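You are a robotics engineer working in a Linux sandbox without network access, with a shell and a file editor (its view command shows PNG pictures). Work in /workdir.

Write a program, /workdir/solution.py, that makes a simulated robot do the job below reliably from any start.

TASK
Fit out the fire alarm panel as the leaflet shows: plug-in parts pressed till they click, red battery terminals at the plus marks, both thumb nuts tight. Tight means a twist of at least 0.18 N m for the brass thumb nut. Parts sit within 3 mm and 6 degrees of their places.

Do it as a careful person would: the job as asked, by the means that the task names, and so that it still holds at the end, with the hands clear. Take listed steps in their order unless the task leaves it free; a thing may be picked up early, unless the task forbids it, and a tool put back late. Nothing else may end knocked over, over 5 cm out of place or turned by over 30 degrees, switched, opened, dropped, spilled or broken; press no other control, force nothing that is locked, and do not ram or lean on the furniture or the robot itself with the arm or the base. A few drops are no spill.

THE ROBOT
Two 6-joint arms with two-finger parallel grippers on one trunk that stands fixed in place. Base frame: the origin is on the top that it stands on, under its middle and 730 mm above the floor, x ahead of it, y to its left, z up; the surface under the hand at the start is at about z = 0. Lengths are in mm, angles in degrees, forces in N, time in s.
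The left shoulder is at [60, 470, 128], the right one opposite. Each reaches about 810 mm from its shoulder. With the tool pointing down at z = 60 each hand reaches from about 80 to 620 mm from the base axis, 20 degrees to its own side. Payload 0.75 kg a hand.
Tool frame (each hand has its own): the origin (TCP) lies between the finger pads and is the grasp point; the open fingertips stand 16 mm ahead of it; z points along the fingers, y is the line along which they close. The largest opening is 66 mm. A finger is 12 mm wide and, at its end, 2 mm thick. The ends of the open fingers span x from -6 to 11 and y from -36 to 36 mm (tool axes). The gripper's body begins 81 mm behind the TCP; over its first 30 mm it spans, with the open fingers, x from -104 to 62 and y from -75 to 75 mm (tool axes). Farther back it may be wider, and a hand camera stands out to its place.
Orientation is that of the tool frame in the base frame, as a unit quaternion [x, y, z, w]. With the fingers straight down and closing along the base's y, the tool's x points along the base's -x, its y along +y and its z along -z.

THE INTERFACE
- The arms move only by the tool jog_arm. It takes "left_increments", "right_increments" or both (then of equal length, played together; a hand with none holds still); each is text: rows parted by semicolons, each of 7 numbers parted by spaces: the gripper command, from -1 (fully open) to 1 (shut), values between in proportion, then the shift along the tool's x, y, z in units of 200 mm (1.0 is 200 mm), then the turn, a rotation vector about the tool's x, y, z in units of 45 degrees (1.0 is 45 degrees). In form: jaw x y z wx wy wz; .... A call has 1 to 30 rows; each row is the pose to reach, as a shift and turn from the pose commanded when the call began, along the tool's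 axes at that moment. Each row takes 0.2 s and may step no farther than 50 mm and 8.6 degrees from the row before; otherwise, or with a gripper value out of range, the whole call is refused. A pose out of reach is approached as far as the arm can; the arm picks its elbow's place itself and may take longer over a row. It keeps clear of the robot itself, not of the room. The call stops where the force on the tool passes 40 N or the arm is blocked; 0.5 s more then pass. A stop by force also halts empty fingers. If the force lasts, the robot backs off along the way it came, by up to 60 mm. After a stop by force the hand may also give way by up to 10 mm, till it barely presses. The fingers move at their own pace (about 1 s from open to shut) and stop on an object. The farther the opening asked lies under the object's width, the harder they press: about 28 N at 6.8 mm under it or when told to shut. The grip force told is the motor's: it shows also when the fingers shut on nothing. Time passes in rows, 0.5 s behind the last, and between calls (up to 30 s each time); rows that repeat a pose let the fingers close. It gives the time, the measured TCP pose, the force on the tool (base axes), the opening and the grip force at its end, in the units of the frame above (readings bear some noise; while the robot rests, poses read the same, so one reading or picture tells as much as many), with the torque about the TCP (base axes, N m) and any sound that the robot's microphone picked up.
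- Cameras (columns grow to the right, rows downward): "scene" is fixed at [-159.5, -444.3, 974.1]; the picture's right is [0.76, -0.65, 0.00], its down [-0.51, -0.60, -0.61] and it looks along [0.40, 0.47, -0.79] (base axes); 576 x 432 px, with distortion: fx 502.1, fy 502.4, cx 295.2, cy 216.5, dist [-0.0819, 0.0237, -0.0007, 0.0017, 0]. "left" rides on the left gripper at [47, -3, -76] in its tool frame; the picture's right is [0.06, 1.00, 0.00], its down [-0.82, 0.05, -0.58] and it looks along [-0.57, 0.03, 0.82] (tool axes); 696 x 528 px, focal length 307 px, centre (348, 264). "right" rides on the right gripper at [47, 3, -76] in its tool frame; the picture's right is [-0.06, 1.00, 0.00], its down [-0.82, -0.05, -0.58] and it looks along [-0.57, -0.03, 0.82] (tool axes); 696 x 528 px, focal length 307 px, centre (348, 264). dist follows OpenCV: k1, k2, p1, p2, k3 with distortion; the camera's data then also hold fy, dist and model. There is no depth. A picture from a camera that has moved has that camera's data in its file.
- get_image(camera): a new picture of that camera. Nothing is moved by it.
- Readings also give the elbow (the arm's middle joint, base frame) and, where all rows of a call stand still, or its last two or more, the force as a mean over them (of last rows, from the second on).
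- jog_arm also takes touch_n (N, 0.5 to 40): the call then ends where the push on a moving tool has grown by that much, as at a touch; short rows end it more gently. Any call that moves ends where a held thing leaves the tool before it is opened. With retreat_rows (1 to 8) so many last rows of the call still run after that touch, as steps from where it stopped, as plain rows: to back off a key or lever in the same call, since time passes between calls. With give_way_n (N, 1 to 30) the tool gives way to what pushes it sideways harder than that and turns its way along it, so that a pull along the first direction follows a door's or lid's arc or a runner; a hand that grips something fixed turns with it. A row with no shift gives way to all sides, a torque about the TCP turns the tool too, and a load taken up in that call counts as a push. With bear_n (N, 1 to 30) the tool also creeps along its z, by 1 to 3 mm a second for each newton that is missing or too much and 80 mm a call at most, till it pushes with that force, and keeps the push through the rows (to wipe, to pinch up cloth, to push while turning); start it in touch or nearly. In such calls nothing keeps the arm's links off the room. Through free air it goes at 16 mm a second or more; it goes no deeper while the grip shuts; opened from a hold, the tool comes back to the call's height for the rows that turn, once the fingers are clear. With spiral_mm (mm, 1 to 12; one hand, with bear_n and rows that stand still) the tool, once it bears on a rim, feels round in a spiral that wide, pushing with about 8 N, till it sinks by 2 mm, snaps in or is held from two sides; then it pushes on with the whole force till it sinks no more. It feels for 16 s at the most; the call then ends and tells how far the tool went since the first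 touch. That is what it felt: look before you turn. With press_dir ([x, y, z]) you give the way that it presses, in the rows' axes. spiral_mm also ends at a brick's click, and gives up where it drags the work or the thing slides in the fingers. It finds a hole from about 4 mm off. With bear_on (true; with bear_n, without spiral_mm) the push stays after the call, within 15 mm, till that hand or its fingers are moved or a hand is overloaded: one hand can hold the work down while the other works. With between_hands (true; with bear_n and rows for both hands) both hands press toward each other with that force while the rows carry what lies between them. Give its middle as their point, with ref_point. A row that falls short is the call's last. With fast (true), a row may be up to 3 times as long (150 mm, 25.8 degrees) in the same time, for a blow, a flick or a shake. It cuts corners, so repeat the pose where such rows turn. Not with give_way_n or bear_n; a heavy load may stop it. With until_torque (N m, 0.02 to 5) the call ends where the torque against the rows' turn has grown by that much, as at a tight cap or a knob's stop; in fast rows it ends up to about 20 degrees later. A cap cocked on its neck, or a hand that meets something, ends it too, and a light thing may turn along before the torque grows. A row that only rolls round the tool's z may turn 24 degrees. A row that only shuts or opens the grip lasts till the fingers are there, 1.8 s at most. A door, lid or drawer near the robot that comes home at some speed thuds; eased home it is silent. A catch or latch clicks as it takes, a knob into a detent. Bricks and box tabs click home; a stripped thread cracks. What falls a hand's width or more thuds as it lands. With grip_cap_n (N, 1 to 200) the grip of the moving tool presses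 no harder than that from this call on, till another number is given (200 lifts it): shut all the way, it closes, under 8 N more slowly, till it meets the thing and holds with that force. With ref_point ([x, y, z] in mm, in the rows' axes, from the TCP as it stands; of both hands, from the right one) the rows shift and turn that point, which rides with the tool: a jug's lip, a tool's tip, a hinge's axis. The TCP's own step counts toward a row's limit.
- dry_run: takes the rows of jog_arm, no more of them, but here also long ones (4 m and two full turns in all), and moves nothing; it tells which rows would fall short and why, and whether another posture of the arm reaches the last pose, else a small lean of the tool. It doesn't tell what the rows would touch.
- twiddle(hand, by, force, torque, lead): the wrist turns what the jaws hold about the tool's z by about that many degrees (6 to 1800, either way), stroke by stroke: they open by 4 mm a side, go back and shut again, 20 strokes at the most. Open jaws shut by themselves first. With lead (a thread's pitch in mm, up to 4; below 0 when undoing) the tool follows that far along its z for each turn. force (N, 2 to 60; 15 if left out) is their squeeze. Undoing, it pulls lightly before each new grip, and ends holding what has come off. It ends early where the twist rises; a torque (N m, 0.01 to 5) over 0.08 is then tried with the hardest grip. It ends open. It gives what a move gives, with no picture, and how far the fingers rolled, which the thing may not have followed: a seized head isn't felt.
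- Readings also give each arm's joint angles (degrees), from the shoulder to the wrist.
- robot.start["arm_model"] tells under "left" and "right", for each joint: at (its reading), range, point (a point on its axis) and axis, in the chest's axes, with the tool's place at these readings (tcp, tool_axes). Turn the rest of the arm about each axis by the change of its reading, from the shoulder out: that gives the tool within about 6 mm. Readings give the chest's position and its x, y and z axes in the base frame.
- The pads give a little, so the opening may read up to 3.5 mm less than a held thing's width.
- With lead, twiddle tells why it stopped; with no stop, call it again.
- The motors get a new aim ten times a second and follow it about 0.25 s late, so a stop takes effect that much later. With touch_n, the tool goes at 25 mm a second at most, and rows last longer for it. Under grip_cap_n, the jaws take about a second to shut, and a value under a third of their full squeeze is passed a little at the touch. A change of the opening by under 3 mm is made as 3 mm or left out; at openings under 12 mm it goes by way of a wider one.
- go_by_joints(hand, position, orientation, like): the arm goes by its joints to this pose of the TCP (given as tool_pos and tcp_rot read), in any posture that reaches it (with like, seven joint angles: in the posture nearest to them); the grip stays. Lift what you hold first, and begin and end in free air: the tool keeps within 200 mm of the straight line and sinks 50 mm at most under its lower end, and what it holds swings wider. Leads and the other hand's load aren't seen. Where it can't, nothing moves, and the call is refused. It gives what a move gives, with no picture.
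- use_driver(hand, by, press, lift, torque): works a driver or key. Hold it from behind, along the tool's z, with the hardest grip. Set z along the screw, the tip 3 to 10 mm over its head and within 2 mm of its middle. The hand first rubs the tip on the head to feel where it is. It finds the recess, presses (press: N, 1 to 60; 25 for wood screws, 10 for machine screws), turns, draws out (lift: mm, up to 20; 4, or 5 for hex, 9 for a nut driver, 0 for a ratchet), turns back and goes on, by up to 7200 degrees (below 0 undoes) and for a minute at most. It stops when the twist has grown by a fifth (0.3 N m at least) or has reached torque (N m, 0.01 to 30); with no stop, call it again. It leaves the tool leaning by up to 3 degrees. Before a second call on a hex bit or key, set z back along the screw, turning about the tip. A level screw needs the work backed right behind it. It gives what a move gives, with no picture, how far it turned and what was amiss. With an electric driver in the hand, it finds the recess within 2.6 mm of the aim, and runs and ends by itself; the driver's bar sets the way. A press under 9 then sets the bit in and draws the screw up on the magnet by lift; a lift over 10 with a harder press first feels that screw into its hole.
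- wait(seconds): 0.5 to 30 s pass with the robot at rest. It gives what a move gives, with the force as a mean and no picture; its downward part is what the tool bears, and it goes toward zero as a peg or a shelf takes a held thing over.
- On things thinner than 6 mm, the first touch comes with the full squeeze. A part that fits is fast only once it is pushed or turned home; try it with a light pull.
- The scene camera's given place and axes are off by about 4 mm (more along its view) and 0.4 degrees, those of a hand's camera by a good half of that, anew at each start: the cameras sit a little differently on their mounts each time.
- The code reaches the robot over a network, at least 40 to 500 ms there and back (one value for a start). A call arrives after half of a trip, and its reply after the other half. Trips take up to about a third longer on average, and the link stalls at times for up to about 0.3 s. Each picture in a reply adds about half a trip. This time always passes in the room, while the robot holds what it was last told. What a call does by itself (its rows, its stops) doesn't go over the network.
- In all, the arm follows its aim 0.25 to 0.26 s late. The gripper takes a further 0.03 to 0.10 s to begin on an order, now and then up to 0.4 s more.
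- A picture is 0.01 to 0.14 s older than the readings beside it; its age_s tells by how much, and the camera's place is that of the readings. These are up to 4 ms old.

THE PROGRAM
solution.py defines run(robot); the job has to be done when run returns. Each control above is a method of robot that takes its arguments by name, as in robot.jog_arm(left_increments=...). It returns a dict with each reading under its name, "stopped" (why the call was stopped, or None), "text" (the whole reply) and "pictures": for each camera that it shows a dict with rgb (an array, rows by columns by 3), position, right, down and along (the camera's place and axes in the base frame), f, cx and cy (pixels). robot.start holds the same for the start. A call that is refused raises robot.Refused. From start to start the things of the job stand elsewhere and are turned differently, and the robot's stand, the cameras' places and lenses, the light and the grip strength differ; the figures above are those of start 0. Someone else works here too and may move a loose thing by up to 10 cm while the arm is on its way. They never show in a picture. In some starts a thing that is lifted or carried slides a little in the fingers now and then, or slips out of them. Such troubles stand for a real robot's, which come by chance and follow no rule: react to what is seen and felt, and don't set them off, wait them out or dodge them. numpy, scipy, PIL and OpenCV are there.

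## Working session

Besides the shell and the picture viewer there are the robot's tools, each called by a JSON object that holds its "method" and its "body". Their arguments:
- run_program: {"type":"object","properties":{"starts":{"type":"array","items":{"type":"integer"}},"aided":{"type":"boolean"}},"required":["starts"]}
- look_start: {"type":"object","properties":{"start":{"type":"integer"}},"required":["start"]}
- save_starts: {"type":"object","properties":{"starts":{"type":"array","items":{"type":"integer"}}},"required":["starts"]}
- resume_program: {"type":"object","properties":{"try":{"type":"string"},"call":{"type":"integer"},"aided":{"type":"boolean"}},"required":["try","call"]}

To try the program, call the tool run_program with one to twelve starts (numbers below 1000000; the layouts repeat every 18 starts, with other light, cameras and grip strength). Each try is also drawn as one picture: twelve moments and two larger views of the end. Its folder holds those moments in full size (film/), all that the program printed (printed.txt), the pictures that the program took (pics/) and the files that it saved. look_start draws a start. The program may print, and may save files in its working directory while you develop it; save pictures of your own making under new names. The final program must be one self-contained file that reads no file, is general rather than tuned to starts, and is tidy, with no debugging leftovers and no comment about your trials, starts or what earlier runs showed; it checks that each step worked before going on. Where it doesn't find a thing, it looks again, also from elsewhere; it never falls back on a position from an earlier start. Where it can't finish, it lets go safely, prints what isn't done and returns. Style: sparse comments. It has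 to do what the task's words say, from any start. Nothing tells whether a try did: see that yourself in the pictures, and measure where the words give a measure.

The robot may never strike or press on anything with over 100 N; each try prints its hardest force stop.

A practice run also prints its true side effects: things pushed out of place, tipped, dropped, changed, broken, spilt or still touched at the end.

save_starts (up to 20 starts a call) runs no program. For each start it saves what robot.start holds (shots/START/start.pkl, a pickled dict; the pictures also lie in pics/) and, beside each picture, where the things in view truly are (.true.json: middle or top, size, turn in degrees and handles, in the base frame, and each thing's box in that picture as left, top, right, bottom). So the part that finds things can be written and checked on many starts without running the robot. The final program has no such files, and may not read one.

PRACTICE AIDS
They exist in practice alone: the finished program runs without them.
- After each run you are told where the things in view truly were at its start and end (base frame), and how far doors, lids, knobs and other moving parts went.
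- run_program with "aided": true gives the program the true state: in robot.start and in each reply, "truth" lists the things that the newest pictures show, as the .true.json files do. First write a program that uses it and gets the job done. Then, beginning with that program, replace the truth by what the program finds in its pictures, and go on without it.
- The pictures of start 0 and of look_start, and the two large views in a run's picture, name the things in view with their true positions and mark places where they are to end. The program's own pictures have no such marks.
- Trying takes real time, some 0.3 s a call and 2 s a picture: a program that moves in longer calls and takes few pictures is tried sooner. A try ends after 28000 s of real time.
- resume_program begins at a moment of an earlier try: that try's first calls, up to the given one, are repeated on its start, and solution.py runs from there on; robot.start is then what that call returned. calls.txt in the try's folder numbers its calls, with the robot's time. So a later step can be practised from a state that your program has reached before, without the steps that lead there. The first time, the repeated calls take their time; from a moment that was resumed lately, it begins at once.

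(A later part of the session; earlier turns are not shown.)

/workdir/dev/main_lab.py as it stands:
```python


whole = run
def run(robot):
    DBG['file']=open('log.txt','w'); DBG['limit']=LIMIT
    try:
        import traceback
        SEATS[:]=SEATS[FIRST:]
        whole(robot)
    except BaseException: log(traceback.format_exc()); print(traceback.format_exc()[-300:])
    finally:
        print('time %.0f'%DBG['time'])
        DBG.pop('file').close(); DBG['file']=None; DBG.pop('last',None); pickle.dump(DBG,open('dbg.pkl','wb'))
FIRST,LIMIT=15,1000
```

```bash
cd /workdir; echo == 1800; awk '/PLAN thumb/{n++} n>=1' runs/015_start1800/log.txt | sed 's/stopped in row.*torque.*/TORQUE/; s/  */ /g' | cut -c1-190 | head -70; echo == 1806; awk '/PLAN clamp/{n++} n>=1' runs/015_start1806/log.txt | sed 's/  */ /g' | cut -c1-190 | head -40;  echo == 1814; awk '/PLAN thumb/{n++} n>=1' runs/015_start1814/log.txt | sed 's/  */ /g' | cut -c1-190 | tail -22
```

```text
== 1800
213/91 PLAN thumb nut right cost 0.1 26.0 40.0 [-150.79 -80.32 9. ] (0, 0, 1) -> [ 0. -50. 65.8] True [66. 31. 86. 3. 64. 6.] [ 54. 53. 32. 3. 96. -126.]
213/91 way 0 0 1.0
217/93 hover 25 0.77 [ 0.2 0.47 -0.8 -0.02 -0.04 -0.22]
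219/94 settle [-2.67 -0.52 -5.77 -0.4 0.17 0.06]
220/95 settle [-0.25 0.62 1.3 -0.18 -0. 0.11]
220/95 at grip [-0.25 0.62 1.3 -0.18 -0. 0.11] [0.9 1.5 1.4]
222/96 gap 24.8 26.0
223/97 way 0 70 1.0
228/99 in hand 26 0.68 [-0.16 0. -0.17 0.25 -0.13 -0.05] 0.90
228/99 panel 26 right 0.71 1127 doubt 0.8 tool [ 1.86 -0.49 -0.65 0.17 0.46 0.13]
231/100 settle [-0.02 0.34 5.83 0.36 0.26 -0.01]
232/101 settle [ 0.87 0.21 1.8 0.4 -0.61 -0.21]
232/101 above [-0.91 -0.25 9.43 -0.4 0.61 0.21] [-0.3 -2.1 1.9]
235/102 bears [-0.86 -0.32 9.25 -0.14 0.45 -0.03] [-3.7 -6.2 7.9] 
252/103 TEXT ['the right tool went since the first touch: [-0.1, -0.1, -0.9]']
252/103 SPIRAL [-0.86 -0.2 8.41 0.34 -0.21 -1.69] [6.6 5.79 9.1 ] 
252/103 AGAIN thumb nut
256/106 stopped: stopped in row 1 (right hand): the held thing left the tool; the commanded pose is now the measured one
256/106 TROUBLE the right arm was stopped in row 1 (right hand): the held thing left the tool; the commanded pose is now the measured one
256/106 LOST thumb nut [ 0.39 -46.09 107.24] [ 4.1 4.5 -0.6]
257/107 survey right [ 17.7 -188.66 169.54] 32.3 ['thumb nut']
257/107 way 0 0 1.0
268/110 survey right [-222.2 -68.47 169.54] 16.5 ['thumb nut']
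268/110 way 0 0 1.0
272/112 survey right [-102.3 -188.57 169.54] 7.2 ['thumb nut']
272/112 way 0 0 1.0
276/114 survey left [ 18.02 211.34 169.54] 6.5 ['thumb nut']
276/114 way 0 0 1.0
281/115 way 0 0 1.0
284/117 survey left [ 18.12 331.34 169.54] 4.5 ['thumb nut']
284/117 way 0 0 1.0
287/119 survey left [-221.98 211.53 169.54] 3.8 ['thumb nut']
287/119 way 0 0 1.0
294/121 survey right [-222.39 -308.47 169.54] 3.2 ['thumb nut']
294/121 way 0 0 1.0
303/122 way 0 0 1.0
306/124 survey left [-221.79 451.53 169.54] 2.7 ['thumb nut']
306/124 way 0 0 1.0
309/125 way 0 0 1.0
311/127 survey right [ 107.61 -308.74 169.54] 2.3 ['thumb nut']
311/127 way 0 0 1.0
318/128 way 0 0 1.0
322/130 survey left [108.12 331.26 169.54] 1.9 ['thumb nut']
322/130 way 0 0 1.0
326/131 way 0 0 1.0
330/133 survey left [-222.17 -28.47 169.54] 1.9 ['thumb nut']
330/133 way 0 0 1.0
342/136 survey right [-222.39 -308.47 169.54] 1.6 ['thumb nut']
342/136 way 0 0 1.0
349/137 way 0 0 1.0
353/139 survey right [ 17.7 -188.66 169.54] 1.6 ['thumb nut']
353/139 way 0 0 1.0
356/141 survey left [-221.98 211.53 169.54] 1.5 ['thumb nut']
356/141 way 0 0 1.0
362/142 way 0 0 1.0
365/144 survey left [108.12 331.26 169.54] 1.3 ['thumb nut']
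365/144 way 0 0 1.0
373/146 survey right [ 107.61 -308.74 169.54] 0.9 ['thumb nut']
373/146 way 0 0 1.0
380/147 way 0 140 1.0
384/149 survey left [-221.88 331.53 169.54] 0.7 ['thumb nut']
384/149 way 0 140 1.0
390/150 way 0 0 1.0
393/152 survey right [-222.3 -188.47 169.54] 0.7 ['thumb nut']
393/152 way 0 0 1.0
400/153 way 0 0 1.0
411/156 survey left [108.21 451.26 169.54] 0.6 ['thumb nut']
411/156 way 0 0 1.0
424/158 way 0 0 1.0
427/160 survey left [ 17.93 91.34 169.54] 0.5 ['thumb nut']
== 1806
230/85 PLAN clamp bar right cost 0.6 18.0 32.0 [-243.05 -287.34 4.85] (0, 0, 1) -> [ 0. -102.5 56.1] True [ 80. 6. 127. 13. 39. -52.] [ 60. 45. 50. 7. 74. -29.]
230/85 way 0 0 1.0
233/87 hover 25 None None
233/87 TROUBLE the clamp bar is not where it was
238/88 survey right [-165.57 -286.5 168.91] 167.9 ['clamp bar']
238/88 way 0 0 1.0
242/90 missed thumb nut [-107.56 -257.72 9. ] [0 0 0 0]
242/90 new clamp bar [-300.79 -281.63 4.85] (0, 0, 1) 0.96 []
242/90 PLAN clamp bar right cost 0.8 18.0 32.0 [-300.79 -281.63 4.85] (0, 0, 1) -> [ 0. -102.5 56.1] True [ 90. 7. 125. 14. 40. -57.] [ 60. 45. 50. 7. 74. -29.]
242/90 way 0 0 1.0
248/92 hover 27 0.89 [-0.23 -0.31 -0.59 -0.42 -0.52 -0.02]
251/93 settle [-0.08 0.57 -0.32 -0.13 0.25 -0.04]
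251/93 at grip [-0.08 0.57 -0.32 -0.13 0.25 -0.04] [0.28 1.3 0.9 ]
252/94 gap 16.7 18.0
253/95 TROUBLE there is no clear way for the right arm
256/97 way 0 0 1.0
257/99 in hand 28 0.97 [ 0.12 0.1 0.33 0.01 -0.29 0.4 ] 0.98
260/100 settle [ 0.79 -2.75 -0.06 -0.01 -0.11 0.09]
262/101 settle [-1.75 -0.56 2.11 -0.06 0.13 -0.03]
263/102 put [ 1.26 0.3 0.24 -0.04 -0.06 0.09] [1.29 0.32 1.7 ]
266/105 PLAN clamp bar right cost 0.8 18.0 32.0 [-300.79 -281.63 4.85] (0, 0, 1) -> [ 0. -102.5 56.1] True [ 90. 7. 125. 14. 40. -57.] [ 60. 45. 50. 7. 74. -29.]
266/105 way 0 0 1.0
268/107 hover 29 0.81 [ 1.84 0.7 -1.51 -0.46 -0.58 0.35]
272/108 settle [ 0.3 1.18 -0.69 0.15 0.31 0.27]
272/108 at grip [ 0.3 1.18 -0.69 0.15 0.31 0.27] [0.49 0.51 0.6 ]
273/109 gap 16.7 18.0
274/110 TROUBLE there is no clear way for the right arm
276/112 way 0 0 1.0
278/114 in hand 30 0.99 [ 0.12 0.11 -0.33 -0.1 -0.41 -0.07] 1.00
281/115 settle [-0.93 -0.15 1.07 -0.29 -0.21 0.01]
283/116 put [ 0.02 0.1 -0.35 0.16 0.19 0.09] [-0.31 0.79 0.3 ]
286/119 PLAN clamp bar right cost 0.8 18.0 32.0 [-300.79 -281.63 4.85] (0, 0, 1) -> [ 0. -102.5 56.1] True [ 90. 7. 125. 14. 40. -57.] [ 60. 45. 50. 7. 74. -29.]
286/119 way 0 0 1.0
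288/121 hover 31 0.88 [ 0.36 0.5 -1.88 0.02 0.04 0.17]
292/122 settle [ 1.07 0.76 0.9 -0.28 -0.05 0.13]
292/122 at grip [ 1.07 0.76 0.9 -0.28 -0.05 0.13] [0.18 1.3 1.1 ]
293/123 gap 16.7 18.0
294/124 TROUBLE there is no clear way for the right arm
296/126 way 0 0 1.0
298/128 in hand 32 0.93 [-0.41 0.09 -0.84 0.07 0.32 0.59] 0.94
== 1814
325/141 survey right [-219.8 -19.27 169.24] 71.0 ['thumb nut']
325/141 way 0 0 1.0
329/143 new thumb nut [-363.05 -83.57 9. ] (0, 0, 1) 0.76 []
329/143 PLAN thumb nut right cost 3.2 26.0 40.0 [-363.05 -83.57 9. ] (0, 0, 1) -> [-195. -86. 0.] False [ 90. 9. 124. 19. 31. 132.] [ 65. 12. 119. 20. 34. 126.]
329/143 way 0 0 1.0
338/145 hover 31 0.37 [ 0.48 0.68 20.59 179.99 -0.88 -0.03]
338/145 TROUBLE the thumb nut is not where it was
340/146 PLAN thumb nut right cost 3.7 26.0 40.0 [-362.57 -82.89 9. ] (0, 0, -1) -> [-320. -211. 18.] False [ 86. 13. 118. 26. 43. 94.] [ 89. 10. 122. -2. 67. -4.]
340/146 way 0 0 1.0
369/148 hover 32 None None
369/148 TROUBLE the thumb nut is not where it was
372/149 survey left [-219.76 20.73 169.24] 100.5 ['thumb nut']
372/149 way 0 0 1.0
379/150 way 0 0 1.0
385/152 new thumb nut [-360.53 -81.94 9. ] (0, 0, 1) 0.72 []
385/152 PLAN thumb nut right cost 3.5 26.0 40.0 [-360.53 -81.94 9. ] (0, 0, 1) -> [-195. -86. 0.] False [ 102. 10. 123. -24. 33. -127.] [ 77. 12. 119. -22. 34. -130.]
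385/152 way 0 0 1.0
397/153 way 0 0 1.0
409/156 hover 34 None None
409/156 TROUBLE the thumb nut is not where it was
412/157 survey right [-219.8 -19.27 169.24] 128.5 ['thumb nut']
412/157 way 0 0 1.0
```

View /workdir/runs/015_start1800/film.png

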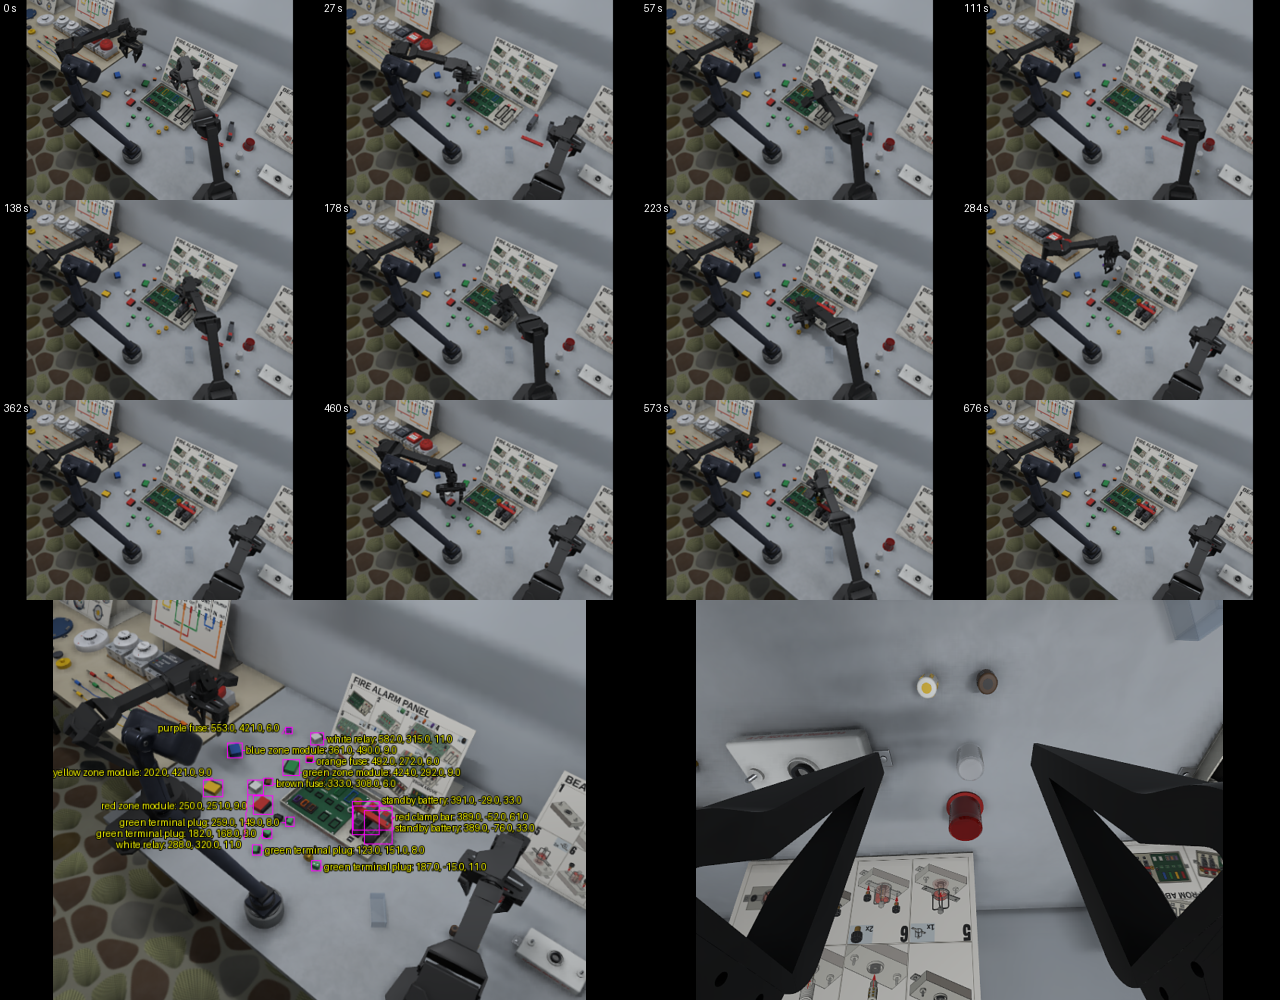

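```bash
cd /workdir; tail -32 runs/015_start1800/log.txt | sed 's/  */ /g' | cut -c1-200; echo; awk '/PLAN thumb/{n++} n>=1' runs/015_start1814/log.txt | grep -v "STROKE\|settle\|rolled\|regrip\|pull" | sed 's/  */ /g' | cut -c1-190 | head -24; grep -h "calibration\|fingers" runs/015_start18{03,14,00}/log.txt | sed 's/  */ /g'; grep -h " panel " runs/015_start1803/log.txt | head -14 | sed 's/  */ /g'
```

```text
640/234 TEXT ['heard: thud']
642/235 PLAN thumb nut right cost 0.1 26.0 40.0 [-197.51 -65. 9. ] (0, 0, 1) -> [ 0. -50. 65.8] True [72. 30. 86. 3. 64. 9.] [ 54. 53. 32. 3. 96. -126.]
642/235 way 0 0 1.0
644/236 TEXT ['right hand out of reach, approached as far as the arm can: row 5 (row 5: joint 3 at its end (1 is at the shoulder); short by 8.0 mm and 1.0 degrees)']
644/237 hover 59 None None
644/237 missed terminal plug [-189.92 -1.8 7.5 ] [0 0 0 0]
644/237 missed terminal plug [-165.23 45.48 7.5 ] [0 0 0 0]
644/237 new terminal plug [-131.78 99.46 7.5 ] (0, 1, 0) 0.84 []
644/237 TROUBLE the thumb nut is not where it was
644/237 survey right [-222.2 -68.47 169.54] 173.1 ['thumb nut']
644/237 way 0 0 1.0
648/238 TEXT ['right hand out of reach, approached as far as the arm can: row 4 (row 4: joint 3 at its end (1 is at the shoulder); short by 15.0 mm and 3.0 degrees)']
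648/239 missed terminal plug [-189.92 -1.8 7.5 ] [0 0 0 0]
648/239 missed terminal plug [-165.23 45.48 7.5 ] [0 0 0 0]
648/239 survey right [-222.2 -68.47 169.54] 62.8 ['terminal plug', 'thumb nut']
648/239 way 0 0 1.0
651/240 TEXT ['right hand out of reach, approached as far as the arm can: row 4 (row 4: joint 3 at its end (1 is at the shoulder); short by 18.0 mm and 6.0 degrees)']
651/241 survey right [-222.2 -68.47 169.54] 24.7 ['terminal plug', 'thumb nut']
651/241 way 0 0 1.0
653/242 TEXT ['right hand out of reach, approached as far as the arm can: row 4 (row 4: joint 3 at its end (1 is at the shoulder); short by 10.0 mm and 7.0 degrees)']
653/243 survey right [-102.3 -188.57 169.54] 9.7 ['terminal plug', 'thumb nut']
653/243 way 0 0 1.0
655/244 TEXT ['right hand out of reach, approached as far as the arm can: row 5 (row 5: joint 3 at its end (1 is at the shoulder); short by 23.0 mm and 6.0 degrees)']
655/245 survey right [-222.2 -68.47 169.54] 6.0 ['terminal plug', 'thumb nut']
655/245 way 0 0 1.0
658/246 TEXT ['right hand out of reach, approached as far as the arm can: row 4 (row 4: joint 3 at its end (1 is at the shoulder); short by 9.0 mm and 6.0 degrees)']
658/247 survey left [-101.88 331.43 169.54] 5.8 ['terminal plug', 'thumb nut']
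658/247 way 0 0 1.0
666/248 stopped: stopped in row 30 (right hand): the arm was blocked; the commanded pose is now the measured one
666/248 way 0 0 1.0
671/249 stopped: stopped in row 22 (right hand): the arm was blocked; the commanded pose is now the measured one
671/249 way 0 0 1.0

223/92 PLAN thumb nut right cost 0.0 26.0 40.0 [-158.79 -114.56 9. ] (0, 0, 1) -> [ 0. -50. 65.8] True [ 65. 18. 107. -1. 55. 2.] [ 52. 39. 57. -1. 83. -131.]
223/92 way 0 0 1.0
227/94 hover 25 0.81 [ 1.94 0.88 -1.03 -0.05 -0.06 -0.01]
230/95 at grip [ 0.17 0.6 -1.4 -0.09 0.07 -0.06] [ 0.1 -0.1 0.9]
231/96 gap 24.3 26.0
232/97 way 0 70 1.0
238/99 in hand 26 0.67 [ 0.06 -0.07 -0.98 0.11 0.41 -0.04] 0.91
238/99 panel 26 right 0.66 1123 doubt 0.8 tool [ 0.09 -0.65 -0.41 0.19 -0.19 0.01]
242/101 above [ 0.5 -1.88 10.25 -0.06 -0.05 -0.03] [0.8 0.3 0.4]
244/102 bears [-0.65 -0.12 5.53 0.25 -0.16 0.15] [-0.8 -0.6 9.4] 
310/134 in hand 27 0.75 [-1.36 0.61 0.77 -0.22 -0.05 0.02] 0.96
310/134 panel 27 right 0.80 826 doubt 0.7 tool [ 0.28 0.29 -0.11 -0.07 -0.01 0.02]
310/134 NUTSEEN 0.5495186737875741 4.436553358986227
314/136 PLAN thumb nut right cost 0.1 26.0 40.0 [-278.56 -57.71 9. ] (0, 0, 1) -> [ 0. -155. 65.8] True [ 83. 21. 102. -1. 57. 76.] [ 44. 23. 85. -1. 72. -139.]
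314/136 way 0 0 1.0
320/138 hover 28 None None
320/138 TROUBLE the thumb nut is not where it was
322/139 survey right [-219.8 -19.27 169.24] 160.8 ['thumb nut']
322/139 way 0 0 1.0
325/141 survey right [-219.8 -19.27 169.24] 71.0 ['thumb nut']
325/141 way 0 0 1.0
329/143 new thumb nut [-363.05 -83.57 9. ] (0, 0, 1) 0.76 []
329/143 PLAN thumb nut right cost 3.2 26.0 40.0 [-363.05 -83.57 9. ] (0, 0, 1) -> [-195. -86. 0.] False [ 90. 9. 124. 19. 31. 132.] [ 65. 12. 119. 20. 34. 126.]
329/143 way 0 0 1.0
30/17 fingers left 0.9548872180451128 133 [ 1.48 -0.5 -3.38]
59/29 fingers right 0.9785714285714285 140 [ 1.46 2.49 -2.95]
59/29 calibration [382.2 -3.32 1.14 -0.82 0.86 0.15 0.28 -0.71 0.38 -1.8 -0.11 0. -0.21 0.27 2.16 -0.45 -3.27 0.29 0. -0.02 -0.82 -1.16 0.67 2.92 2.64 -1.99 0.47 -0.07
32/17 fingers left 0.8873239436619719 142 [ 0.1 -1.37 0.58]
63/29 fingers right 0.9802631578947368 152 [-2.53 0.2 -0.25]
63/29 calibration [389.78 -0.51 0.76 0.06 -0.42 -0.33 -0.04 1.12 0.28 1.13 0.08 -0.02 -0.12 -0.14 0.42 -1.1 1.25 0.06 -0.18 -0.24 -0.5 -0.14 0.53 1.04 -0.04 2.65 -0.05 -0.01
33/17 fingers left 0.984251968503937 127 [ 1.75 -2. -4.94]
62/29 fingers right 0.948905109489051 137 [-0.95 1.9 -2.97]
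62/29 calibration [392.15 48.65 0.46 0.05 -1.68 -0.24 0.59 4.17 -0.5 -0.71 -0.03 0.11 -0.66 0.24 2.28 -1.9 -5.05 0.3 -0.38 -0.06 1.04 0.52 -0.22 -2.88 -0.57 0.51 -0.15 -0.06
7/7 panel 1 left 0.80 992 doubt 2.5 tool [ 0.68 0.28 0.19 -0.29 -0.2 0.47]
10/9 panel 2 left 0.81 817 doubt 2.8 tool [2.23 0.52 1.03 0.26 0.55 0.25]
15/11 panel 3 left 0.80 951 doubt 2.0 tool [ 1.1 0.77 0.34 -0.14 -0.09 0.29]
18/13 panel 4 left 0.89 787 doubt 1.8 tool [ 1.05 1. -1.08 0.4 0.07 0.31]
24/15 panel 5 left 0.88 872 doubt 1.3 tool [ 0.62 -1.35 0.2 0.3 0.1 0.11]
33/19 panel 7 right 0.58 920 doubt 32.7 tool [-6.61 6.45 4.59 0.09 1.43 4. ]
38/21 panel 8 right 0.86 784 doubt 3.7 tool [ 2.7 -10.39 -1.06 1.7 3.96 -1.35]
43/23 panel 9 right 0.38 1184 doubt 2.1 tool [ 6.55 -15.12 -3.07 4.12 3.17 -0.3 ]
47/25 panel 10 right 0.57 897 doubt 2.9 tool [ 5.26 -7.36 0.79 0.3 1.62 -0.11]
53/27 panel 11 right 0.83 941 doubt 1.7 tool [-8.31 -1.71 0.54 0.03 -1.61 0.05]
152/52 panel 19 right 0.43 811 doubt 0.7 tool [ 2.27 -6.14 -0.48 2.7 0.25 -0.65]
172/60 panel 20 right 0.75 912 doubt 0.8 tool [ 3.27 -6.57 2.39 2.19 0.7 -0.34]
184/67 panel 21 right 0.77 851 doubt 0.7 tool [ 3.37 -6.06 2.5 2.06 0.58 -0.31]
208/78 panel 23 right 0.65 632 doubt 0.7 tool [ 2.31 -4.49 3.34 1.07 0.13 -0.51]
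```

```bash
cd /workdir; awk -F/ '$1>=427 && $1<=643' runs/015_start1800/log.txt | grep -v "way 0\|survey" | sed 's/  */ /g' | cut -c1-220 | head -70; for s in 1805 1809; do echo == $s; grep "STROKE\|NUTSEEN" runs/015_start$s/log.txt | sed 's/stopped in row.*torque.*/TORQUE/; s/  */ /g' | awk '{ if ($3>3.5 || $3<2 || $5>0.22) print }' | cut -c1-60 | tail -32; done
```

```text
443/165 missed fuse cover [-207.83 -278.24 15.5 ] [0 0 0 0]
465/172 PLAN thumb nut right cost 0.1 26.0 40.0 [-197.51 -65. 9. ] (0, 0, 1) -> [ 0. -50. 65.8] True [72. 30. 86. 3. 64. 9.] [ 54. 53. 32. 3. 96. -126.]
480/175 hover 51 0.86 [ 0.32 0.12 -1.02 -0.01 0.03 0.28]
483/176 settle [-2.11 -3.37 1.09 0.07 -0.13 -0.09]
485/177 settle [ 0.13 1.44 3.22 0.01 -0.28 0.1 ]
485/177 at grip [ 0.13 1.44 3.22 0.01 -0.28 0.1 ] [-0.1 1.7 0.8]
486/178 gap 25.1 26.0
492/181 in hand 52 0.68 [ 0.79 0.13 -0.63 0.02 0.32 -0.01] 0.89
492/181 panel 52 right 0.71 1128 doubt 0.8 tool [ 1.69 -0.54 -0.56 0.16 0.44 0.12]
495/182 settle [ -4.21 0.6 -11.51 -0.9 0.63 0.62]
496/183 settle [ -4.1 0.35 -10.44 -1.36 0.99 0.28]
496/183 above [ 4.13 -0.28 21.57 1.36 -0.99 -0.28] [ 4.3 0.9 17.7]
498/184 bears [ 2.83 -1.01 21.46 0.22 -0.05 -0.57] [4.8 2. 9.8] 
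515/185 TEXT ['right hand out of reach, approached as far as the arm can: row 3 (row 3: the arm is stretched; short by 0.0 mm and 0.0 degrees)']
515/185 TEXT ['right hand out of reach, approached as far as the arm can: row 3 (row 3: the arm is stretched; short by 0.0 mm and 0.0 degrees)', 'the right tool went since the first touch: [-2.5, 2.5, -0.2]']
515/185 SPIRAL [ 0.08 1.27 21.24 -0.27 0.8 0.18] [-0.9 1.9 9.3] 
515/185 AGAIN thumb nut
519/189 in hand 53 0.76 [-0.05 -0.1 -2.5 0.14 0.07 -0.02] 0.96
519/189 panel 53 right 0.69 1123 doubt 0.8 tool [ 1.49 -0.55 -0.52 0.15 0.41 0.13]
521/190 settle [ 0.54 -0.48 -12.69 -0.57 0.41 0.09]
523/191 settle [ 0.39 -0.29 -12.4 -0.48 0.57 -0.03]
523/191 above [-0.39 0.28 23.57 0.48 -0.57 0.03] [-5.71 -8.3 26.1 ]
525/192 bears [-0.18 0.53 23.9 -0.67 0.58 -0.21] [-0.1 -0.1 5. ] 
542/193 TEXT ['right hand out of reach, approached as far as the arm can: row 3 (row 3: the arm is stretched; short by 0.0 mm and 0.0 degrees)']
542/193 TEXT ['right hand out of reach, approached as far as the arm can: row 3 (row 3: the arm is stretched; short by 0.0 mm and 0.0 degrees)', 'the right tool went since the first touch: [-2.8, 0.0, -0.1]']
542/193 SPIRAL [-3.24 0.19 23.77 -1.09 0.88 -0.62] [-1. -2.4 2.9] 
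542/193 AGAIN thumb nut
545/197 in hand 54 0.77 [-0.12 -0.03 0.08 0.11 -0.19 0.03] 0.98
545/197 panel 54 right 0.67 1086 doubt 0.8 tool [ 1.76 -0.44 -0.4 0.22 0.37 0.12]
547/198 settle [ -1.55 -2.21 -12.7 -0.96 0.74 0.02]
549/199 settle [ -1.58 -2.31 -12.72 -1.38 1.01 0.09]
549/199 above [ 1.57 2.31 23.85 1.38 -1.01 -0.09] [-2. -2. 33.3]
550/200 TEXT ['right hand out of reach, approached as far as the arm can: row 5 (row 5: the arm is stretched; short by 0.0 mm and 0.0 degrees)']
550/200 bears [ 1.42 2.1 23.92 -0.15 0.13 -0.32] [ 2.9 5. 11. ] 
567/201 TEXT ['right hand out of reach, approached as far as the arm can: row 2, 3 (row 2: the arm is stretched; short by 0.0 mm and 0.0 degrees)']
567/201 TEXT ['right hand out of reach, approached as far as the arm can: row 2, 3 (row 2: the arm is stretched; short by 0.0 mm and 0.0 degrees)', 'the right tool went since the first touch: [-1.0, -1.6, 0.0]']
567/201 SPIRAL [ 0.2 0.64 23.68 -0.55 0.63 -0.58] [-1.4 0.3 8.7] 
567/201 AGAIN thumb nut
571/205 in hand 55 0.77 [ 0.07 -0.04 -0.14 0.12 0.02 0.03] 0.96
571/205 panel 55 right 0.69 1120 doubt 0.8 tool [ 1.66 -0.59 -0.37 0.18 0.41 0.11]
573/206 settle [ 0.05 -2.9 -13.08 -1.46 0.79 -0.31]
574/207 settle [ -0.06 -2.74 -12.88 -1.18 1.07 -0.08]
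574/207 above [ 0.05 2.72 24.01 1.18 -1.07 0.08] [-1. -0.6 26.6]
576/208 TEXT ['right hand out of reach, approached as far as the arm can: row 7 (row 7: the arm is stretched; short by 0.0 mm and 0.0 degrees)']
576/208 bears [-1.94 0.23 24.05 -0.85 0.84 -0.41] [1.6 3.2 8. ] 
593/209 TEXT ['right hand out of reach, approached as far as the arm can: row 3 (row 3: the arm is stretched; short by 0.0 mm and 0.0 degrees)']
593/209 TEXT ['right hand out of reach, approached as far as the arm can: row 3 (row 3: the arm is stretched; short by 0.0 mm and 0.0 degrees)', 'the right tool went since the first touch: [-0.4, -0.1, 0.0]']
593/209 SPIRAL [-2.22 0.04 23.85 -0.9 0.96 -0.46] [0.5 3.5 6.8] 
593/209 AGAIN thumb nut
597/212 TEXT ['right hand out of reach, approached as far as the arm can: row 3 (row 3: joint 3 at its end (1 is at the shoulder); short by 3.0 mm and 0.0 degrees)']
597/212 TROUBLE the thumb nut does not go into its place
606/216 in hand 56 0.71 [ 0.02 -0.02 0.04 0.11 0.57 0.03] 0.95
612/217 stopped: stopped in row 19 (right hand): the arm was blocked; the commanded pose is now the measured one
612/217 TROUBLE in recover the right arm was stopped in row 19 (right hand): the arm was blocked; the commanded pose is now the measured one
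613/218 TEXT ['right hand out of reach, approached as far as the arm can: row 1 (row 1: joint 2, 3, 5 at its end (1 is at the shoulder); short by 3.0 mm and 0.0 degrees)']
616/220 TEXT ['right hand out of reach, approached as far as the arm can: row 3 (row 3: joint 3, 5 at its end (1 is at the shoulder); short by 3.0 mm and 0.0 degrees)']
616/221 in hand 57 0.73 [ 0.06 0.01 -0.02 0.08 -0.1 0.03] 0.98
621/222 stopped: stopped in row 18 (right hand): the arm was blocked; the commanded pose is now the measured one
621/222 TROUBLE in recover the right arm was stopped in row 18 (right hand): the arm was blocked; the commanded pose is now the measured one
628/225 stopped: stopped in row 16 (right hand): the arm was blocked; the commanded pose is now the measured one
628/225 TROUBLE in recover the right arm was stopped in row 16 (right hand): the arm was blocked; the commanded pose is now the measured one
632/228 TEXT ['right hand out of reach, approached as far as the arm can: row 5 (row 5: joint 3 at its end (1 is at the shoulder); short by 8.0 mm and 1.0 degrees)']
632/229 in hand 58 0.75 [-0.3 -0.07 0.14 0.11 -0.35 0.03] 0.94
634/230 TEXT ['right hand out of reach, approached as far as the arm can: row 4 (row 4: joint 3 at its end (1 is at the shoulder); short by 5.0 mm and 0.0 degrees)']
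634/230 settle [ -3.64 -69.21 -110.42 8.48 -1.64 7.96]
636/231 TEXT ['right hand out of reach, approached as far as the arm can: row 4 (row 4: joint 3 at its end (1 is at the shoulder); short by 7.0 mm and 1.0 degrees)']
636/231 settle [ -13.84 -81.12 -102.83 5.2 -1.23 6.99]
638/232 put [14.19 81.19 96.28 -6.07 1.5 -6.96] [-1. -0.6 -0.2]
640/234 TEXT ['heard: thud']
642/235 PLAN thumb nut right cost 0.1 26.0 40.0 [-197.51 -65. 9. ] (0, 0, 1) -> [ 0. -50. 65.8] True [72. 30. 86. 3. 64. 9.] [ 54. 53. 32. 3. 96. -126.]
== 1805
307/131 STROKE 325.4 4.43 0.018 [-0.84 1.29 -0.6 ] 25.5 [-0.
308/133 NUTSEEN 1.9629800968478577 4.428065248294328
342/148 STROKE 299.5 0.83 0.048 [-1.21 0.34 1.61] 25.2 [0.3 
361/159 STROKE 324.9 1.73 0.015 [-0.72 1.39 1.05] 24.8 [-2.1
371/163 STROKE 324.8 2.64 0.035 [-0.56 1.38 1.49] 24.8 [1.39
382/167 STROKE 325.6 3.54 0.042 [-1.2 0.45 2. ] 24.8 [1.79 1
392/171 STROKE 325.0 4.44 0.012 [-1.42 0.35 1.58] 25.5 [1.99
405/177 STROKE 325.4 5.35 -0.014 [-1.13 0.32 -2.29] 25.5 [ 1
418/183 STROKE 325.3 6.25 -0.019 [-1.05 0.56 -1.16] 24.8 [-2
425/187 STROKE 5.1 6.27 -0.080 [ 0.04 0.68 -0.84] 25.5 [-1.8
426/189 NUTSEEN -1.536060713840314 6.26592487276813
444/197 STROKE 144.3 4.83 0.076 [-1.41 0.32 1.47] 25.2 [ 0.4
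455/200 STROKE 143.4 5.23 0.064 [-1.12 0.19 1.36] 24.4 [0.4 
466/203 STROKE 142.7 5.62 0.144 [-1.73 0.16 1.18] 24.4 [1.29
475/206 STROKE 58.7 5.79 -0.151 [-1.37 0.54 1.18] 25.2 [ 0.6
477/208 STROKE 0.7 5.79 0.118 [-1.36 0.45 1.36] 25.2 [-1. -0
512/237 STROKE 2.5 5.99 0.221 [-1.11 0.24 1.11] 25.2 [-2.79 
520/243 STROKE 1.5 6.03 0.158 [-1.39 0.31 0.98] 24.4 [0.39 1
531/251 STROKE 4.2 6.06 -0.226 [ 0.36 -0.89 1.56] 24.4 [0.7 
533/253 STROKE 0.1 6.06 0.168 [ 0.33 -0.84 1.41] 24.4 [-2.39
534/254 STROKE 1.9 6.07 0.227 [ 0.3 -0.83 1.41] 24.4 [-0.89 
535/255 STROKE 2.6 6.07 0.224 [ 0.2 -1.04 1.51] 24.4 [-0.4 -
536/256 STROKE 2.1 6.08 0.223 [ 0.34 -0.99 1.38] 24.4 [-0.59
538/257 STROKE 2.0 6.09 0.370 [ 0.39 -1.15 1.53] 24.4 [-0.6 
549/265 STROKE 10.4 6.29 -0.186 [-1.03 0.12 -2.16] 24.4 [-0.
551/267 STROKE 0.1 6.30 0.242 [-0.97 -0.01 -2.19] 24.4 [1.3 
552/268 STROKE 1.5 6.30 0.296 [-1.11 0.25 -2.1 ] 24.4 [0.2 0
553/269 STROKE 2.0 6.30 0.343 [-1.42 0.48 -1.92] 24.4 [ 0.5 
565/278 STROKE 8.7 6.11 -0.155 [-0.69 -0.24 2.9 ] 24.4 [-0.9
567/280 STROKE 0.1 6.11 0.163 [-0.74 -0.2 2.89] 24.4 [2.79 2
569/281 STROKE 1.8 6.12 0.347 [-0.81 -0.11 2.93] 24.4 [ 2.59
570/282 STROKE 2.4 6.12 0.323 [-1.1 -0.03 2.84] 24.4 [2.7 1.
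== 1809
467/204 STROKE 105.7 5.52 -0.117 [-0.66 -0.34 -0.52] 24.3 [0
468/206 STROKE 0.9 5.52 0.092 [-0.8 -0.41 -0.57] 24.3 [-0.6 
520/249 STROKE 3.7 5.79 -0.089 [-0.1 -0.01 -0.85] 24.9 [-1.0
522/251 STROKE 0.7 5.79 0.218 [-0.09 0.09 -0.89] 24.9 [0.69 
523/252 STROKE 2.5 5.80 0.228 [-0.02 0.01 -0.87] 24.9 [0.47 
536/263 STROKE 2.4 5.88 0.228 [-0.16 -0.1 -0.8 ] 24.9 [ 0.87
538/264 STROKE 2.8 5.88 0.258 [-0.18 -0.06 -0.86] 24.9 [ 1.1
539/265 STROKE 2.3 5.89 0.228 [-0.19 -0.19 -0.89] 24.9 [0.49
559/282 STROKE 2.8 6.01 0.221 [-0. 2.41 -0.59] 24.5 [0.09 0.
563/286 STROKE 2.3 6.04 0.231 [ 0.6 2.58 -0.53] 24.9 [-1.48 
573/294 STROKE 1.0 6.06 -0.078 [-1.15 0.35 -0.17] 24.7 [0.79
575/296 STROKE 0.7 6.06 0.250 [-1.27 0.43 -0.39] 24.5 [-0.67
576/297 STROKE 2.5 6.07 0.249 [-1.2 0.5 -0.34] 24.5 [ 0.61 -
586/305 STROKE 11.2 6.39 -0.140 [-0.45 0.51 -2.75] 24.3 [-0.
588/307 STROKE 0.2 6.39 0.159 [-0.36 0.44 -2.76] 24.3 [ 0.81
590/308 STROKE 1.9 6.39 0.299 [-0.36 0.46 -2.75] 24.5 [-0.19
591/309 STROKE 2.2 6.40 0.288 [-0.45 0.81 -2.8 ] 24.5 [ 0.21
603/319 STROKE 1.7 6.07 -0.119 [-1.68 0.46 1.7 ] 24.5 [-0.59
605/321 STROKE 0.3 6.08 0.219 [-1.51 0.65 1.59] 24.3 [1.78 1
606/322 STROKE 2.1 6.08 0.240 [-1.47 0.8 1.69] 24.5 [2.08 1.
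607/323 STROKE 2.4 6.09 0.258 [-1.65 0.81 1.61] 24.5 [0.17 2
611/326 STROKE 2.6 6.11 0.239 [-2.35 1.4 1.85] 24.7 [1.29 0.
621/335 STROKE 6.2 6.16 -0.260 [-0.15 -0.02 0.05] 24.3 [-0.4
623/337 STROKE -0.1 6.16 0.121 [-0.27 -0.12 0.1 ] 24.3 [2.07
624/338 STROKE 1.9 6.16 0.159 [-0.21 0.09 0.2 ] 24.3 [2.08 1
628/341 STROKE 2.4 6.18 0.249 [-0.54 0.02 0.21] 24.5 [2.27 2
629/342 STROKE 2.6 6.19 0.290 [-0.55 0.05 0.23] 24.5 [2.46 3
640/350 STROKE 11.2 6.43 -0.120 [-0.91 0.87 -2.21] 24.3 [-0.
641/352 STROKE 0.4 6.43 0.179 [-0.82 0.94 -2.26] 24.3 [1.18 
643/353 STROKE 1.8 6.44 0.269 [-0.85 0.87 -2.14] 24.5 [ 0.68
644/354 STROKE 2.2 6.44 0.269 [-0.99 1.19 -2.24] 24.5 [ 1.49
645/355 STROKE 2.7 6.45 0.289 [-1.33 1.64 -2.22] 24.7 [ 1.19
```

```bash
cd /workdir; python3 dev/show.py 015_start1800 f 26 27 29; cp /tmp/m.png /tmp/m1.png; python3 dev/show.py 015_start1814 f 31 32 34; python3 -c "
import cv2,numpy as np
cv2.imwrite('/tmp/m.png',np.vstack([cv2.imread('/tmp/m1.png'),cv2.imread('/tmp/m.png')]))"
```

```text
(no output)
```

View /tmp/m.png

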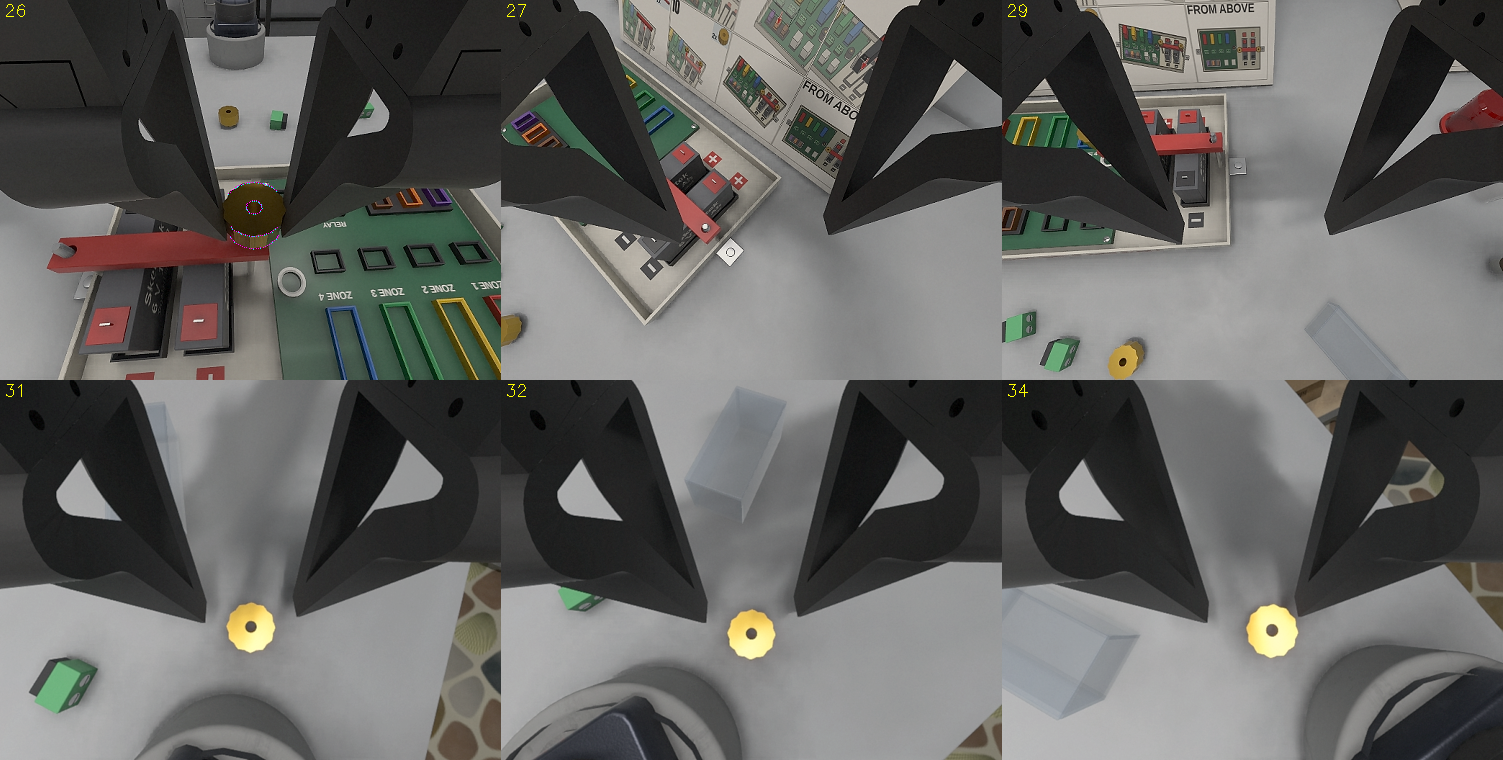

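```bash
cd /workdir && wc -l src/*.py dev/main_lab.py
```

```text
   130 src/00_geometry.py
   138 src/10_things.py
   230 src/20_edges.py
   154 src/25_detect.py
    63 src/27_held.py
   342 src/30_arm.py
   150 src/40_world.py
   234 src/50_plan.py
   110 src/60_setup.py
   103 src/65_nut.py
   318 src/70_job.py
    14 dev/main_lab.py
  1986 total
```

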